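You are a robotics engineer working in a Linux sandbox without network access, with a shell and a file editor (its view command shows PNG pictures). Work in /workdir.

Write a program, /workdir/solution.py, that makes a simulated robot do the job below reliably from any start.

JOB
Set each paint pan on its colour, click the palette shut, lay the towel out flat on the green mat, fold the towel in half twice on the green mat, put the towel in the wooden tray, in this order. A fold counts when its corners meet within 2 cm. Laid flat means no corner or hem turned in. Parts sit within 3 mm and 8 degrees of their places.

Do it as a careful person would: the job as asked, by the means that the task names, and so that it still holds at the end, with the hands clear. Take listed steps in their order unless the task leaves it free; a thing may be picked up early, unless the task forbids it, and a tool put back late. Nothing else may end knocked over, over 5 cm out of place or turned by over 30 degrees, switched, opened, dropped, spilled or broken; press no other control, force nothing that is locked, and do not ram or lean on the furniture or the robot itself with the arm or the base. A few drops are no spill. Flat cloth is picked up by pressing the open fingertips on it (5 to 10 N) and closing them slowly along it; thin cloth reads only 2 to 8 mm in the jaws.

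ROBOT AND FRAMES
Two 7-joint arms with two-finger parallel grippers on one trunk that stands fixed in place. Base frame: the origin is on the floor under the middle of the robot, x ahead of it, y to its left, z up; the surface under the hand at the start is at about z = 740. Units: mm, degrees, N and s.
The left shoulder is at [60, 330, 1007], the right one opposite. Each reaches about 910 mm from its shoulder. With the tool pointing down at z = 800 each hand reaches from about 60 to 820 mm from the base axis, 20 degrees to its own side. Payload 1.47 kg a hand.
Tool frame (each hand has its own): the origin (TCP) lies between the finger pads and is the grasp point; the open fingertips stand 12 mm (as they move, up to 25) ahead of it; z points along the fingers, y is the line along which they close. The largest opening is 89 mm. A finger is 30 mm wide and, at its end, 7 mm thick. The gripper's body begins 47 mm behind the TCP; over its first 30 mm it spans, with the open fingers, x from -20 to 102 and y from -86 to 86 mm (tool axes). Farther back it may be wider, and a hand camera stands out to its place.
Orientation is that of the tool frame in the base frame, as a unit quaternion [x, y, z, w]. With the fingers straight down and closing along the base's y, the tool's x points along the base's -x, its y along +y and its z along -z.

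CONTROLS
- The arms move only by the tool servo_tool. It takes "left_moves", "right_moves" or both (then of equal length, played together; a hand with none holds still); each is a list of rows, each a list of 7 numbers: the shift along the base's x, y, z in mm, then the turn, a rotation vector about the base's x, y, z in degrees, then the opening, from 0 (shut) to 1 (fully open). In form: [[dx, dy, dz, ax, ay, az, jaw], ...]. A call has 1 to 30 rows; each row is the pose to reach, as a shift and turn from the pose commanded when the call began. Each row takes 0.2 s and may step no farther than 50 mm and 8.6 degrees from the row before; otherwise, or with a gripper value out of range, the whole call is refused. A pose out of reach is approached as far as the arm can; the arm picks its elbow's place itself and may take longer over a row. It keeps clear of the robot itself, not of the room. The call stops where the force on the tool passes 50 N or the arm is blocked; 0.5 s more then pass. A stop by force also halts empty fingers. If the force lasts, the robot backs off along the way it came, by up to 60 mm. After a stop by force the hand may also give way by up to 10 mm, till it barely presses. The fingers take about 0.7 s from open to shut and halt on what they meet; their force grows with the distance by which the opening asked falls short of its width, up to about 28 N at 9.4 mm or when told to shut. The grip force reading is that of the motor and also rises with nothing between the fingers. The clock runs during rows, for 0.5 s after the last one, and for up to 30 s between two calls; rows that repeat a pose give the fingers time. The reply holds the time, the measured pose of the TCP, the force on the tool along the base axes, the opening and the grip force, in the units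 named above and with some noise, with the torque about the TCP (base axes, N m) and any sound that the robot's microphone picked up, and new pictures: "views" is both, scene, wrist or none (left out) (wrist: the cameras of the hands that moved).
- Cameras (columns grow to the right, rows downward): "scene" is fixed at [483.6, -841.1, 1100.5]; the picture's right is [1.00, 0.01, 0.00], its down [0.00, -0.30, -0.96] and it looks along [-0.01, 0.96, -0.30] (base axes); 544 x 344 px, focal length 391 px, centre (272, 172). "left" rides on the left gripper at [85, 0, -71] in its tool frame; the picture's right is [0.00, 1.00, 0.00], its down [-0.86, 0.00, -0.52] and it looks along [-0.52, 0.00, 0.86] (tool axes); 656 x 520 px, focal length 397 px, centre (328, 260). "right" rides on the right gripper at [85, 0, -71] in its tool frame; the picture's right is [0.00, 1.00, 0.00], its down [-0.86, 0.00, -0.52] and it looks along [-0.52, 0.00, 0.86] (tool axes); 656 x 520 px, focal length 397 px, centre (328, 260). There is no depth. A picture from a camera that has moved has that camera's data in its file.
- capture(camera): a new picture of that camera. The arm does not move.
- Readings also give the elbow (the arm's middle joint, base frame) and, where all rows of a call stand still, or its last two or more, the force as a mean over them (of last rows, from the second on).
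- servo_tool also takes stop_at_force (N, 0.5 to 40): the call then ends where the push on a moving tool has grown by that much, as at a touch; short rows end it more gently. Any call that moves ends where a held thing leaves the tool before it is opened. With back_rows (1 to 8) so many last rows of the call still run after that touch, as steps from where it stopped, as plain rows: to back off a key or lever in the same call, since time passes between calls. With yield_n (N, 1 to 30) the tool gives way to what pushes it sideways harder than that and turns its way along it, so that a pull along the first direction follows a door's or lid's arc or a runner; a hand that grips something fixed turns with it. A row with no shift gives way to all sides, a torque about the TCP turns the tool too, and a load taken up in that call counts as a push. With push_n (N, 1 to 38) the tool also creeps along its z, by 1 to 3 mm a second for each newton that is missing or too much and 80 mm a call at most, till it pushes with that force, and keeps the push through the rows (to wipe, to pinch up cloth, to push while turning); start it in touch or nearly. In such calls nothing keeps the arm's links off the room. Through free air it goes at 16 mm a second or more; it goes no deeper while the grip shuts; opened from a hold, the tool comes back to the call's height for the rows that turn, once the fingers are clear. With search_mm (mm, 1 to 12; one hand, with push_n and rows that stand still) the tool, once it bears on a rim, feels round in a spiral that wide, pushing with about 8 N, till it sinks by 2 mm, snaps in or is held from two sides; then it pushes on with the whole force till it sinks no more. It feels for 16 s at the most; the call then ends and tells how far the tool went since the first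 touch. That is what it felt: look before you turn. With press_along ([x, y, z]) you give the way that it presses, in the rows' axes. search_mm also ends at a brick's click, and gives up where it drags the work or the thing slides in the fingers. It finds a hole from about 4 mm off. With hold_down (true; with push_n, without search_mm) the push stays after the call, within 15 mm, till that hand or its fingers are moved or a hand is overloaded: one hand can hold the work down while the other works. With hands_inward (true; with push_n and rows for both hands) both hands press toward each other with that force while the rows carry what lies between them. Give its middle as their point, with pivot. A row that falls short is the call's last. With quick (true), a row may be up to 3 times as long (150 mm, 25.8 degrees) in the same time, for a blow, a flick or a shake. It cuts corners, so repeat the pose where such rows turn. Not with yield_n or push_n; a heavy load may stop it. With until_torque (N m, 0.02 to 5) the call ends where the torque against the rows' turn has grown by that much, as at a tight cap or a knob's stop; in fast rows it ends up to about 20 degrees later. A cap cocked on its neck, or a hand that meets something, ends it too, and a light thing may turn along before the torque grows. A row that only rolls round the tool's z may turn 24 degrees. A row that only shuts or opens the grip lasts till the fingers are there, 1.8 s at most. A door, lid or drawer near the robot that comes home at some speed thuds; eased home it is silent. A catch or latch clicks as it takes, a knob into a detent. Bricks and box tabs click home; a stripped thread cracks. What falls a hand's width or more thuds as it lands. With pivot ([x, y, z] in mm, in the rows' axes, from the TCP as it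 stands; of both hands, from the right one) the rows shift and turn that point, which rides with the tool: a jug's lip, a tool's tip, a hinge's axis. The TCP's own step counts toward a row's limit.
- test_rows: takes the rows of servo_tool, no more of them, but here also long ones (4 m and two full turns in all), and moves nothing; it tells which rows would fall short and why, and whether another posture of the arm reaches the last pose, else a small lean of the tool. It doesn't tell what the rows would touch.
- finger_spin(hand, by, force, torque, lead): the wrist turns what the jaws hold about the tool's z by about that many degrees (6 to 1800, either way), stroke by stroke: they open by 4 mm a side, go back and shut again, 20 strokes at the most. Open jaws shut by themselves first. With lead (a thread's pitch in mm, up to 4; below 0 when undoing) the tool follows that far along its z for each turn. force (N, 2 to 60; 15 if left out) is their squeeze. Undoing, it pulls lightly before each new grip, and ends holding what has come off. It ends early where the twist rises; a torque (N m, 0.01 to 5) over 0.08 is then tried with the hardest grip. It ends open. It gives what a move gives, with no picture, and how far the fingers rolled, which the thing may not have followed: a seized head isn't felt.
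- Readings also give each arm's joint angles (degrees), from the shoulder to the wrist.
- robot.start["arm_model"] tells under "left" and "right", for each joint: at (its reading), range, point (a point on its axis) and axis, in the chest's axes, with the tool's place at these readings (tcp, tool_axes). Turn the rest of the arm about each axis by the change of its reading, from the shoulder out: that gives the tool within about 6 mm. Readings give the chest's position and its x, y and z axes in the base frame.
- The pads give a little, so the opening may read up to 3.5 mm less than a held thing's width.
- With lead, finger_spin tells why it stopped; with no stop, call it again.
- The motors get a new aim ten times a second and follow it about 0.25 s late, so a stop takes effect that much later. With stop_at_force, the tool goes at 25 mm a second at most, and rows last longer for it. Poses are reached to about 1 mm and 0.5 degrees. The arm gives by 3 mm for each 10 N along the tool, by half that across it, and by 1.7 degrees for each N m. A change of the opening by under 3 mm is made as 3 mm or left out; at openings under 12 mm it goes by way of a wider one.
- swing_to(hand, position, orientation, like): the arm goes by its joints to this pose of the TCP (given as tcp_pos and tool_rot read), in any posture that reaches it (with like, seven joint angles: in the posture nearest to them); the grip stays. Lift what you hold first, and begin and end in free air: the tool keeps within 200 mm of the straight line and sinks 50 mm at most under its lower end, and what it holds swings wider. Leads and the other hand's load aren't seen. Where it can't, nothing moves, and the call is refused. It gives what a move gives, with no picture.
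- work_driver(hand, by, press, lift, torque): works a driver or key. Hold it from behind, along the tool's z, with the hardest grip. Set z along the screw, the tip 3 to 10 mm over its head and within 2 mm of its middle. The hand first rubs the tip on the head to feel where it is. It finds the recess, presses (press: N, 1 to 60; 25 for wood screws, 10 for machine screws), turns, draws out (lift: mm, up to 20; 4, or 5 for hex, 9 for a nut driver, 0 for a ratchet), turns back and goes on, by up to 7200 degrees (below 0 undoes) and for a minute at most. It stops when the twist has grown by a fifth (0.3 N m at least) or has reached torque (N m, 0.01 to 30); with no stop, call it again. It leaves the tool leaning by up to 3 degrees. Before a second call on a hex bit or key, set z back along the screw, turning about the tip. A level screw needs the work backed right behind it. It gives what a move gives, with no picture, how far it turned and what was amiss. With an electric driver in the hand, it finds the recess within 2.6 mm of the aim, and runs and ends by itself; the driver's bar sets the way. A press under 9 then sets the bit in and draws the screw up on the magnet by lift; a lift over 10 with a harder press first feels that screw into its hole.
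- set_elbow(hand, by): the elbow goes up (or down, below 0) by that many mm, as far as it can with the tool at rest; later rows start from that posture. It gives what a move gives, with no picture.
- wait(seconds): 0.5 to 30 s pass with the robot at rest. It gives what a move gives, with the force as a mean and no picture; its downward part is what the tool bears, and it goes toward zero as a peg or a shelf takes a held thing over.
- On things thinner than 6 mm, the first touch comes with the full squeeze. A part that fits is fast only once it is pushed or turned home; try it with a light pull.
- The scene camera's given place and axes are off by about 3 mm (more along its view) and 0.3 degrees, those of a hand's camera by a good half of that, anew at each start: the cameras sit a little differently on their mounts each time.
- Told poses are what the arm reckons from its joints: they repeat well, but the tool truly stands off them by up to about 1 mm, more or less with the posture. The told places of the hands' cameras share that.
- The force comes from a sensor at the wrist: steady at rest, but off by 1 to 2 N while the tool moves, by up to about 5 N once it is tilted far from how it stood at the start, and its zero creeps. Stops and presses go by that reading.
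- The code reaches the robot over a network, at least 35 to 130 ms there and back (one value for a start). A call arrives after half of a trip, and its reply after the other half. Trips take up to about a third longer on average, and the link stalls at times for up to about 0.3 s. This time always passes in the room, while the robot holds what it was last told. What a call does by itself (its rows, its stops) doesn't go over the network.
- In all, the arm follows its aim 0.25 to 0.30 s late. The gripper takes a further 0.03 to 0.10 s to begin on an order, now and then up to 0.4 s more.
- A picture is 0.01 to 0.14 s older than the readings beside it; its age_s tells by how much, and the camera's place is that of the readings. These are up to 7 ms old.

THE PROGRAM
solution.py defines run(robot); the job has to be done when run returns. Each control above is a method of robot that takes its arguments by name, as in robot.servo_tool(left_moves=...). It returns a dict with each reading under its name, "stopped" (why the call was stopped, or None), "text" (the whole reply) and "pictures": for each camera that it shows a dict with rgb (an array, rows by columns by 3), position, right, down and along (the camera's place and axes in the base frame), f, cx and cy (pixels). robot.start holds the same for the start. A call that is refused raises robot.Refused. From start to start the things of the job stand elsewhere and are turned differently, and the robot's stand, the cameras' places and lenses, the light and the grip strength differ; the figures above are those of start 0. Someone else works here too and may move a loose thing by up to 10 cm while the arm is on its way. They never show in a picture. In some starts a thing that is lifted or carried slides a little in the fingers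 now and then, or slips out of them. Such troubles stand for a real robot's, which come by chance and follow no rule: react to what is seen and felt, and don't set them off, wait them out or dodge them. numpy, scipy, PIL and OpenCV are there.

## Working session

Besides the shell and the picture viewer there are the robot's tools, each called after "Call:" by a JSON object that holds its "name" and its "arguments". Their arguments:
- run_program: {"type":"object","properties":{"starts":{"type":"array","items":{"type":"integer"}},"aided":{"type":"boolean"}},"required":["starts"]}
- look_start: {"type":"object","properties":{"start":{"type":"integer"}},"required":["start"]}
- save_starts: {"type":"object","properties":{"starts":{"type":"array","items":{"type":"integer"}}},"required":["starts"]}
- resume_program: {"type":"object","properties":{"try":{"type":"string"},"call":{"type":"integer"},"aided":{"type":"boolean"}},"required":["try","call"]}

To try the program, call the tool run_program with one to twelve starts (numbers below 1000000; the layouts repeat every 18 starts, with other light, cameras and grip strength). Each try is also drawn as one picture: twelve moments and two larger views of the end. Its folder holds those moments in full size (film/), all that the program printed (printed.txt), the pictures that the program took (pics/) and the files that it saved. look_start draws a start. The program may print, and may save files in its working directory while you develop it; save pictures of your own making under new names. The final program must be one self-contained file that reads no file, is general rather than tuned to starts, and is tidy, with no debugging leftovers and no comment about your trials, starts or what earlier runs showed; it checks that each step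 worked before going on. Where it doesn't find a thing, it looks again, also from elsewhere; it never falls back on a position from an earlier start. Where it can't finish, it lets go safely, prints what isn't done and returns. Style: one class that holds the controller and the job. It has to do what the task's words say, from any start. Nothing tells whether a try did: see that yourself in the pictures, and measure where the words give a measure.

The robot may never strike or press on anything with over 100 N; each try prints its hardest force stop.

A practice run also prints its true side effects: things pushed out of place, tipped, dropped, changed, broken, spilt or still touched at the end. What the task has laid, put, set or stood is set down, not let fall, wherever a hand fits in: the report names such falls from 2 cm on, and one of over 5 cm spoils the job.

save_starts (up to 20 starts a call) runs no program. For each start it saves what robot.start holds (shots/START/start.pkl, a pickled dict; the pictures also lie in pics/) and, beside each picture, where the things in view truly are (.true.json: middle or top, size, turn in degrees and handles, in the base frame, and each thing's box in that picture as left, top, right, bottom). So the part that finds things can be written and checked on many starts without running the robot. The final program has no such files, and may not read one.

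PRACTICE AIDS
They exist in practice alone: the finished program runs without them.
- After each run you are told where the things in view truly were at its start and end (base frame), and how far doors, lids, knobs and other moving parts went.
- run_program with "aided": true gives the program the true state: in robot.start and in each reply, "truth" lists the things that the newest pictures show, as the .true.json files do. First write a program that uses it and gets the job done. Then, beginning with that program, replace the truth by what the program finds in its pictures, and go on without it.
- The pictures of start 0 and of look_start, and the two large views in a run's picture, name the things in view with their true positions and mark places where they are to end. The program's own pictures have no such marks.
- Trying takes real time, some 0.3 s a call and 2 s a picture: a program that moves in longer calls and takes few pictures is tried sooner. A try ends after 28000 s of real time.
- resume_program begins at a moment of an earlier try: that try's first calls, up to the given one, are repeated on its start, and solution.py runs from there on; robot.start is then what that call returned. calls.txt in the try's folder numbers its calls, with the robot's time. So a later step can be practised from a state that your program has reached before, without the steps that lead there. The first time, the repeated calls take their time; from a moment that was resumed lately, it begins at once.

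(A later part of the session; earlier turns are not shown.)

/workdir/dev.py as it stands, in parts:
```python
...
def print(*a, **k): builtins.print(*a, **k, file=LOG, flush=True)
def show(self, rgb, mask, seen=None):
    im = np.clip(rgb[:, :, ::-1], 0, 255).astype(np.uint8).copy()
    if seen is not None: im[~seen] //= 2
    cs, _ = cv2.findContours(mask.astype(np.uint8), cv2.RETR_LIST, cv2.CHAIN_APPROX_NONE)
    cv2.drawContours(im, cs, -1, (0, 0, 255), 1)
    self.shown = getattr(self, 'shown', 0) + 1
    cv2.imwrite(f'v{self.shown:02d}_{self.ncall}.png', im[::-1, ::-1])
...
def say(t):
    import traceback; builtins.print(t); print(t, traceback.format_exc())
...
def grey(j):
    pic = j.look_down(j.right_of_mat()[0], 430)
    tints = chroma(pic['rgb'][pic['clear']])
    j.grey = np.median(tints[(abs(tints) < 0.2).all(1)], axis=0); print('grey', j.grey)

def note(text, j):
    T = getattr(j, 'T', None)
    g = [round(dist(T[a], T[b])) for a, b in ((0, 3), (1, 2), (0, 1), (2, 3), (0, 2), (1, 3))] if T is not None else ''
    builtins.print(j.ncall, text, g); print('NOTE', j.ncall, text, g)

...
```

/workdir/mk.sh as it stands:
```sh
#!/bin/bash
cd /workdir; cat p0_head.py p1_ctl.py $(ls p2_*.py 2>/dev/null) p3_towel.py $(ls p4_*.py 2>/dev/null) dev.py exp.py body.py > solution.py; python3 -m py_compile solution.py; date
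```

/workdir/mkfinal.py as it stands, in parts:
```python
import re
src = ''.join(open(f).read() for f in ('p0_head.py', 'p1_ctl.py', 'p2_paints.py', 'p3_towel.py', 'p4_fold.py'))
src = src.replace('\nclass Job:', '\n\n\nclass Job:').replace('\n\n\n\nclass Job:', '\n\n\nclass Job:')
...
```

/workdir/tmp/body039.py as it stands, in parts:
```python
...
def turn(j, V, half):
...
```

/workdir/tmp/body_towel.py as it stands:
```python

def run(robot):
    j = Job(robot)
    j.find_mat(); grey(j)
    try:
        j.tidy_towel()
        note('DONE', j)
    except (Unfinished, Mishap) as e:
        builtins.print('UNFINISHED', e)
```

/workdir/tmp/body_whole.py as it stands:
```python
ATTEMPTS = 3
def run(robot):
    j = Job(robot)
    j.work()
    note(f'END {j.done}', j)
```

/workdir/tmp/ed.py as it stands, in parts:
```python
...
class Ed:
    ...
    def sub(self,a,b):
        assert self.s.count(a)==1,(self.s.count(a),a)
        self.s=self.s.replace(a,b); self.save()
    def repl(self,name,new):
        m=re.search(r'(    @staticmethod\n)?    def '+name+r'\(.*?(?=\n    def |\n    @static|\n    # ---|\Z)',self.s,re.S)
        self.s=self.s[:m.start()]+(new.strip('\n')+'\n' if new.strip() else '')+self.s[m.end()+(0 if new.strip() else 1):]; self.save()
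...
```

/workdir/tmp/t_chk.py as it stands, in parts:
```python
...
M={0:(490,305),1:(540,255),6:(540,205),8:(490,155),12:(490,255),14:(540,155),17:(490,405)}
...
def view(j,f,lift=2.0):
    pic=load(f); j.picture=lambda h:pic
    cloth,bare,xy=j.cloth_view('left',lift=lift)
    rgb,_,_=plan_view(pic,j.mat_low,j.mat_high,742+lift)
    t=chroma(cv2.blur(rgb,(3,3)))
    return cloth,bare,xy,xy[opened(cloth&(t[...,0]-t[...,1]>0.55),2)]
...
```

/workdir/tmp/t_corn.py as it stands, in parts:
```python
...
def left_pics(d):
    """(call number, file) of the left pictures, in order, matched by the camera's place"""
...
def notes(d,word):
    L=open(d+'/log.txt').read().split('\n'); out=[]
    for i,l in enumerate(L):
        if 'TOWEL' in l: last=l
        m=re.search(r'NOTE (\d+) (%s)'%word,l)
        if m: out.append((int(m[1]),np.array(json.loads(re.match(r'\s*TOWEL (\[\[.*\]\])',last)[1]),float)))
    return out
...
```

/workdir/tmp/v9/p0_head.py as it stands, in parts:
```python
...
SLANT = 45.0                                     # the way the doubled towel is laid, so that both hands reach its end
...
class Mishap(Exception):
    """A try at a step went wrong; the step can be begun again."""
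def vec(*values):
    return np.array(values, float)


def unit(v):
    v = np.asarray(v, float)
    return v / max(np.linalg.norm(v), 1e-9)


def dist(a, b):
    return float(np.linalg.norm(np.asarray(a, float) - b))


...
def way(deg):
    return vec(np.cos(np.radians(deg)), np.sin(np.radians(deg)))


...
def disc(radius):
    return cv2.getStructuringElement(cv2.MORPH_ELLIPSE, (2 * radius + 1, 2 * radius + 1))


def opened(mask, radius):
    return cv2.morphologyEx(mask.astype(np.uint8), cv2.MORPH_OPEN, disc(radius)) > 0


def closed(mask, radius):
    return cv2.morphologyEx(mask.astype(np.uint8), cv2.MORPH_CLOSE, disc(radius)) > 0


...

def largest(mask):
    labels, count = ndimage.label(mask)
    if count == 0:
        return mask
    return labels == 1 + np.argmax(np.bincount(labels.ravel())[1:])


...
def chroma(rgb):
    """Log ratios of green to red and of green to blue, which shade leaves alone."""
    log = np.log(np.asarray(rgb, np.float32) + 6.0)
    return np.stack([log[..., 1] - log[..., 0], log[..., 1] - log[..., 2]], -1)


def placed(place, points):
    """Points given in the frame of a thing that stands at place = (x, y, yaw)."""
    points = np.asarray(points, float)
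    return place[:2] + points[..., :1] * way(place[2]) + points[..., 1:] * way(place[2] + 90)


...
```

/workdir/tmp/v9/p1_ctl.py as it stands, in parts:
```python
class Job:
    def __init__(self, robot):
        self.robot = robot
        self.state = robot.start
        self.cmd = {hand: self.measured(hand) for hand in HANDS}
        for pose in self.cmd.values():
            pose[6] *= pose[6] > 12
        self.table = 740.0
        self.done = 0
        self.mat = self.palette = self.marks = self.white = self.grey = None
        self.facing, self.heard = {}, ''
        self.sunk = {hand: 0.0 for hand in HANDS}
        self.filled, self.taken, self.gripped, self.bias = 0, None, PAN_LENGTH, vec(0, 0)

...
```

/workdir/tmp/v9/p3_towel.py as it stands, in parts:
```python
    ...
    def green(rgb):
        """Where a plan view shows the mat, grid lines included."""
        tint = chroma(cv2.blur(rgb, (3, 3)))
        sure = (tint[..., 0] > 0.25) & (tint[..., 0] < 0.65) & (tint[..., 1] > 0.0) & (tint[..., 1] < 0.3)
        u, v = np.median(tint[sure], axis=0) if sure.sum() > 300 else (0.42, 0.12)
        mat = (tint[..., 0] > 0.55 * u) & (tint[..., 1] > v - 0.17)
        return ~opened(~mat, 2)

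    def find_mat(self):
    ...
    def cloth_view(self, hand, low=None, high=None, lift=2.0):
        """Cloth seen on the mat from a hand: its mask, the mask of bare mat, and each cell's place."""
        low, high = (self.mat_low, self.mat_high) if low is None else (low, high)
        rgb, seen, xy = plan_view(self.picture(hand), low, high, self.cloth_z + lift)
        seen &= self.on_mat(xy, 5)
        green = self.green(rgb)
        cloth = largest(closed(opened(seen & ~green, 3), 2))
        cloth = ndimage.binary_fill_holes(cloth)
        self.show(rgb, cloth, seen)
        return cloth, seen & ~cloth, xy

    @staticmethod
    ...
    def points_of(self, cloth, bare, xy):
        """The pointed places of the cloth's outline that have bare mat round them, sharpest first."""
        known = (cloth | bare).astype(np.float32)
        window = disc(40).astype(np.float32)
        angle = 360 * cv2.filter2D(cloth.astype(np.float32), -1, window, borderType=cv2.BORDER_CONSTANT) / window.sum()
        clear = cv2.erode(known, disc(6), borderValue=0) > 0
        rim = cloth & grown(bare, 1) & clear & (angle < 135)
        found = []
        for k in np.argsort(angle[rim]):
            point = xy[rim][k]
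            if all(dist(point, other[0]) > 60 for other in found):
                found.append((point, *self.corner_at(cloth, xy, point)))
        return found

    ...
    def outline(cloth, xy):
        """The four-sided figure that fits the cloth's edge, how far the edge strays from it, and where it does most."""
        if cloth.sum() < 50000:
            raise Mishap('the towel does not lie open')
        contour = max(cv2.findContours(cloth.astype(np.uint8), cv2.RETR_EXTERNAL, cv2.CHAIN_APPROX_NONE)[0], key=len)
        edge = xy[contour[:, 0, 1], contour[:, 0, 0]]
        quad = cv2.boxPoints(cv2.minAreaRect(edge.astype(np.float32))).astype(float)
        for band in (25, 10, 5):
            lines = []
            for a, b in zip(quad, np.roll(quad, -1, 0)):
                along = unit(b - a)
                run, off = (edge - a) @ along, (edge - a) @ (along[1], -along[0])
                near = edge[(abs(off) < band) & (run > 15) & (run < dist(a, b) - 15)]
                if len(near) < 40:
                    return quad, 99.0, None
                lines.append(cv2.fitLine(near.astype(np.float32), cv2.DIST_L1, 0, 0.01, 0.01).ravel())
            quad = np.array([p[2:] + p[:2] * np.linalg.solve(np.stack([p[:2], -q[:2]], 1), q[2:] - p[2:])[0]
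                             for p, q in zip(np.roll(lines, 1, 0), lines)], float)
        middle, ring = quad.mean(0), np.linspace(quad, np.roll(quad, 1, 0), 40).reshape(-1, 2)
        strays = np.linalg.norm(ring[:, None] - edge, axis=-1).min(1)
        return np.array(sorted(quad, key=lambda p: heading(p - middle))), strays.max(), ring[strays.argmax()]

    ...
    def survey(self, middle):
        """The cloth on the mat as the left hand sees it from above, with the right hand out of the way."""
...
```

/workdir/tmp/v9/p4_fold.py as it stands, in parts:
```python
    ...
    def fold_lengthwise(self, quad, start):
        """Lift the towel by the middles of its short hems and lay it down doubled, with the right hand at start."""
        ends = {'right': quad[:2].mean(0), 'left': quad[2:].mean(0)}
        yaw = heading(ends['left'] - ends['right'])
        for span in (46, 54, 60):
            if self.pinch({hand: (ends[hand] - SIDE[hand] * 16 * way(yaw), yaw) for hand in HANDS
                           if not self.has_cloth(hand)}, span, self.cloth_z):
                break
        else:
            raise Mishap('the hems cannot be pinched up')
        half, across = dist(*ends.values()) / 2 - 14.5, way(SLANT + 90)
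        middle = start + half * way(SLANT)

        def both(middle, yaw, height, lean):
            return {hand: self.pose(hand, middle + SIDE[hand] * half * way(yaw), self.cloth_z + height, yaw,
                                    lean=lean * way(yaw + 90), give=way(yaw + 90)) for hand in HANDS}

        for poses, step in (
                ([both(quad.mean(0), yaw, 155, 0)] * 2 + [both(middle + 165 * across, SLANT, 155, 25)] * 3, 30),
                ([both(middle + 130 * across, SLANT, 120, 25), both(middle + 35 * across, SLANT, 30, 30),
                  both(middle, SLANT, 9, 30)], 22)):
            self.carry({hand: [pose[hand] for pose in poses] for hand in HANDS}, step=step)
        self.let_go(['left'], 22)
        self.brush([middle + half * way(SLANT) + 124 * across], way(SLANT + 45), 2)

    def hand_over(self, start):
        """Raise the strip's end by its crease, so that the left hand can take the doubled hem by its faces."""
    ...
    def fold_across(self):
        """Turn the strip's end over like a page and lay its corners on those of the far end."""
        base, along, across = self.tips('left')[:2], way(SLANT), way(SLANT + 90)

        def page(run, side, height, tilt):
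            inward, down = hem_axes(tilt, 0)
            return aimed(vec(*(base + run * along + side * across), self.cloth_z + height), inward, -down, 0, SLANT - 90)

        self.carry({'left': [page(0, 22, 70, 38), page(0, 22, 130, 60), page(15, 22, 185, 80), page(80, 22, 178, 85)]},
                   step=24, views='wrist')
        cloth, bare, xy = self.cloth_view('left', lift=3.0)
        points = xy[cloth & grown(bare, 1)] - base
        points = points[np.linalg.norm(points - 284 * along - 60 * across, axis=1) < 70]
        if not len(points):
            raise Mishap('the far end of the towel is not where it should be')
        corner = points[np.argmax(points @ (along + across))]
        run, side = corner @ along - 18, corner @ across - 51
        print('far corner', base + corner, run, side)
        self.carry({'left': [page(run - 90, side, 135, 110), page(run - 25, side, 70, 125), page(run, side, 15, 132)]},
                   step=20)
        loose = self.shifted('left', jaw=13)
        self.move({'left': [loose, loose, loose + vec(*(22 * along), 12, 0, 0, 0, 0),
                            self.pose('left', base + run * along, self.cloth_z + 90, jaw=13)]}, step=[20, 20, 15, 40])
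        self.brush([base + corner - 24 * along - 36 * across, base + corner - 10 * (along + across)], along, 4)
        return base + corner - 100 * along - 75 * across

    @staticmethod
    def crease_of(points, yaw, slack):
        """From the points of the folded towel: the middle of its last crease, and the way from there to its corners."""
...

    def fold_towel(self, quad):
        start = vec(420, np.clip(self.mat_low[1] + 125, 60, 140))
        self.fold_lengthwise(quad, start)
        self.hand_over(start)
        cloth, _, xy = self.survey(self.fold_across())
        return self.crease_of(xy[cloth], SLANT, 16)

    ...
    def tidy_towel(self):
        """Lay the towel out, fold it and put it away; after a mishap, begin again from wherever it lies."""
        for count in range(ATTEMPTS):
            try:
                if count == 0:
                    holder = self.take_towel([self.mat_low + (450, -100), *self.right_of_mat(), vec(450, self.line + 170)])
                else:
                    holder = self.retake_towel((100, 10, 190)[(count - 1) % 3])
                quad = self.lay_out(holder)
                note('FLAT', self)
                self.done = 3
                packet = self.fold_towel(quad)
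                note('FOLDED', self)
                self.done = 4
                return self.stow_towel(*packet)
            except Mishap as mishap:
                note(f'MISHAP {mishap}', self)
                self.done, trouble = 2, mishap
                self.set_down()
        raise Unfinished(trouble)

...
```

View /workdir/tmp/m.png

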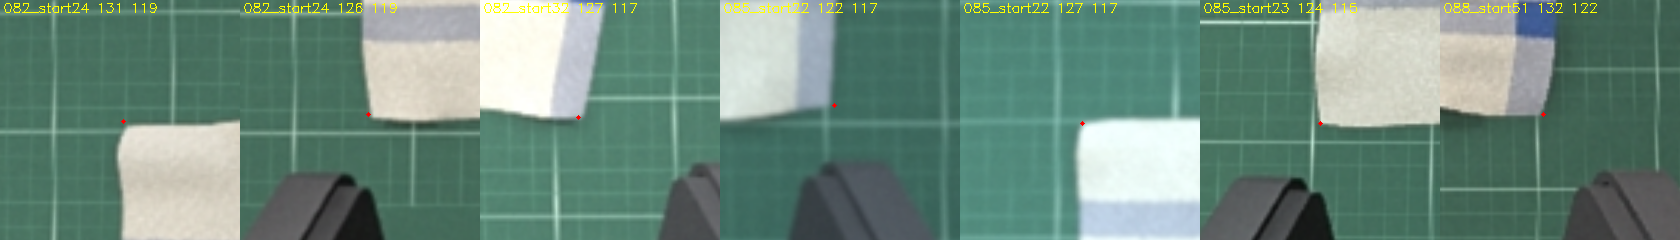

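```bash
cd /workdir && python3 - <<'E'
import sys; sys.path.insert(0,'tmp')
from ed import Ed
e=Ed('p0_head.py')
e.sub('''def largest(mask):''','''def angles(mask, radius):
    """At each cell, how many degrees' worth of a disc round it the mask fills: 90 at a square corner."""
    window = disc(radius).astype(np.float32)
    return 360 * cv2.filter2D(mask.astype(np.float32), -1, window, borderType=cv2.BORDER_CONSTANT) / window.sum()


def largest(mask):''')
e=Ed('p1_ctl.py')
e.sub("self.marks = self.white = self.grey = None","self.marks = self.white = self.grey = self.plaid = None")
e=Ed('p3_towel.py')
e.sub('''        known = (cloth | bare).astype(np.float32)
        window = disc(40).astype(np.float32)
        angle = 360 * cv2.filter2D(cloth.astype(np.float32), -1, window, borderType=cv2.BORDER_CONSTANT) / window.sum()
        clear = cv2.erode(known, disc(6), borderValue=0) > 0
''','''        angle = angles(cloth, 40)
        clear = cv2.erode((cloth | bare).astype(np.uint8), disc(6), borderValue=0) > 0
''')
e.sub('''        green = self.green(rgb)
        cloth = largest(closed(opened(seen & ~green, 3), 2))
        cloth = ndimage.binary_fill_holes(cloth)
        self.show(rgb, cloth, seen)
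        return cloth, seen & ~cloth, xy
''','''        cloth = ndimage.binary_fill_holes(largest(closed(opened(seen & ~self.green(rgb), 3), 2)))
        self.plaid = xy[opened(cloth & (chroma(cv2.blur(rgb, (3, 3))) @ (1, -1) > 0.55), 2)]
        self.show(rgb, cloth, seen)
        return cloth, seen & ~cloth, xy

    def square_near(self, point):
        """The middle of that dark square of the plaid which lay nearest to a point in the last view of the cloth."""
        if not len(self.plaid):
            return point
        nearest = self.plaid[np.linalg.norm(self.plaid - point, axis=1).argmin()]
        return self.plaid[np.linalg.norm(self.plaid - nearest, axis=1) < 28].mean(0)
''')
e.sub('''        """The four-sided figure that fits the cloth's edge, how far the edge strays from it, and where it does most."""''',
'''        """The four-sided figure that fits the cloth's edge, how far the edge strays from it, and where it does most.

        A corner that is curled up shows as a blunt one, and counts as straying.
        """''')
e.sub('''        strays = np.linalg.norm(ring[:, None] - edge, axis=-1).min(1)
''','''        strays, angle = np.linalg.norm(ring[:, None] - edge, axis=-1).min(1), angles(cloth, 22)
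        for k, corner in enumerate(quad):
            blunt = angle[cloth & (np.linalg.norm(xy - corner, axis=-1) < 25)].min(initial=150)
            strays[k] = max(strays[k], (blunt - 110) / 2)
''')
e=Ed('p4_fold.py')
e.sub('''[both(middle + 165 * across, SLANT, 155, 25)] * 3, 30),
                ([both(middle + 130 * across, SLANT, 120, 25),''','''[both(middle + 200 * across, SLANT, 155, 25)] * 3, 30),
                ([both(middle + 135 * across, SLANT, 122, 25),''')
e.sub("points - 284 * along - 60 * across, axis=1) < 70]","points - 286 * along - 68 * across, axis=1) < 32]")
e.sub("corner @ along - 18, corner @ across - 51","corner @ along - 21, corner @ across - 49")
e.sub('''        """Turn the strip's end over like a page and lay its corners on those of the far end."""''','''        """Turn the strip's end over like a page and lay its corners on those of the far end; returns their place."""''')
e.sub("        return base + corner - 100 * along - 75 * across\n","        return base + corner\n")
e.repl('fold_towel','''    def fold_towel(self, quad, slack):
        """Fold the flat towel twice and measure how its corners meet; returns the last crease and the towel's turn.

        The lowest corners are seen before they are covered, the outermost one is on the outline, and the top one
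        is told by the square of the plaid that lies next to it.
        """
        beyond = quad[1] - self.square_near(quad[1])
        beyond = vec(beyond @ unit(quad[1] - quad[2]), beyond @ unit(quad[1] - quad[0]))
        start = vec(420, np.clip(self.mat_low[1] + 125, 60, 140))
        self.fold_lengthwise(quad, start)
        self.hand_over(start)
        lowest = self.fold_across()
        cloth, _, xy = self.survey(placed(vec(*lowest, SLANT), (-100, -75)))
        crease, yaw = self.crease_of(xy[cloth], SLANT, 16)
        beyond = placed(vec(0, 0, yaw), beyond)
        corners = [lowest, max(xy[cloth], key=lambda p: p @ way(yaw + 45)), self.square_near(lowest - beyond) + beyond]
        note(f'MEET {np.round(corners).tolist()} {max(dist(a, b) for a in corners for b in corners):.0f}', self)
        if max(dist(a, b) for a in corners for b in corners) > slack:
            raise Mishap('the corners of the folds do not meet')
        return crease, yaw
''')
e.sub("packet = self.fold_towel(quad)","packet = self.fold_towel(quad, 14 + 0.7 * count)")
E
./mk.sh; python3 mkfinal.py; python3 - <<'E'
import sys; sys.path.insert(0,'/workdir/tmp')
from t_chk import *
for d in ('runs/090_start114','runs/090_start107','runs/088_start51'):
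    j=job(*M[int(d.split('start')[1])%18]); P=left_pics(d)
    for c0,T0 in notes(d,'FLAT'):
        cloth,bare,xy,pl=view(j,P[max(k for k in P if k<=c0)]); q,s,w=j.outline(cloth,xy); print(d,s,w,q[1]-j.square_near(q[1]))
E
```

```text
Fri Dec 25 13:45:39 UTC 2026
1529 lines; [388, 389, 934, 1029, 1129, 1204, 1213]
runs/090_start114 13.379241943359375 [409.34335327  40.83274841] [ 57.38155227 -10.57036036]
runs/090_start107 10.611785888671875 [593.         192.30574036] [42.24183007 -9.47203742]
runs/088_start51 7.719359378720229 [424.11877441 495.99996948] [53.70358053 -7.68913939]
```

```bash
cd /workdir && cp body.py tmp/body_whole.py && cat > body.py <<'E'
ATTEMPTS = 3
def run(robot):
    j = Job(robot)
    j.find_mat(); grey(j); j.done = 2
    try: j.tidy_towel()
    except Exception as e: say(f'Stopped {e}')
    note(f'END {j.done}', j)
E
cp body.py tmp/body_towel.py; ./mk.sh; mkdir -p tmp/v10 && cp p*.py tmp/v10/
```

```text
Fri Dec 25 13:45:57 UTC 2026
```

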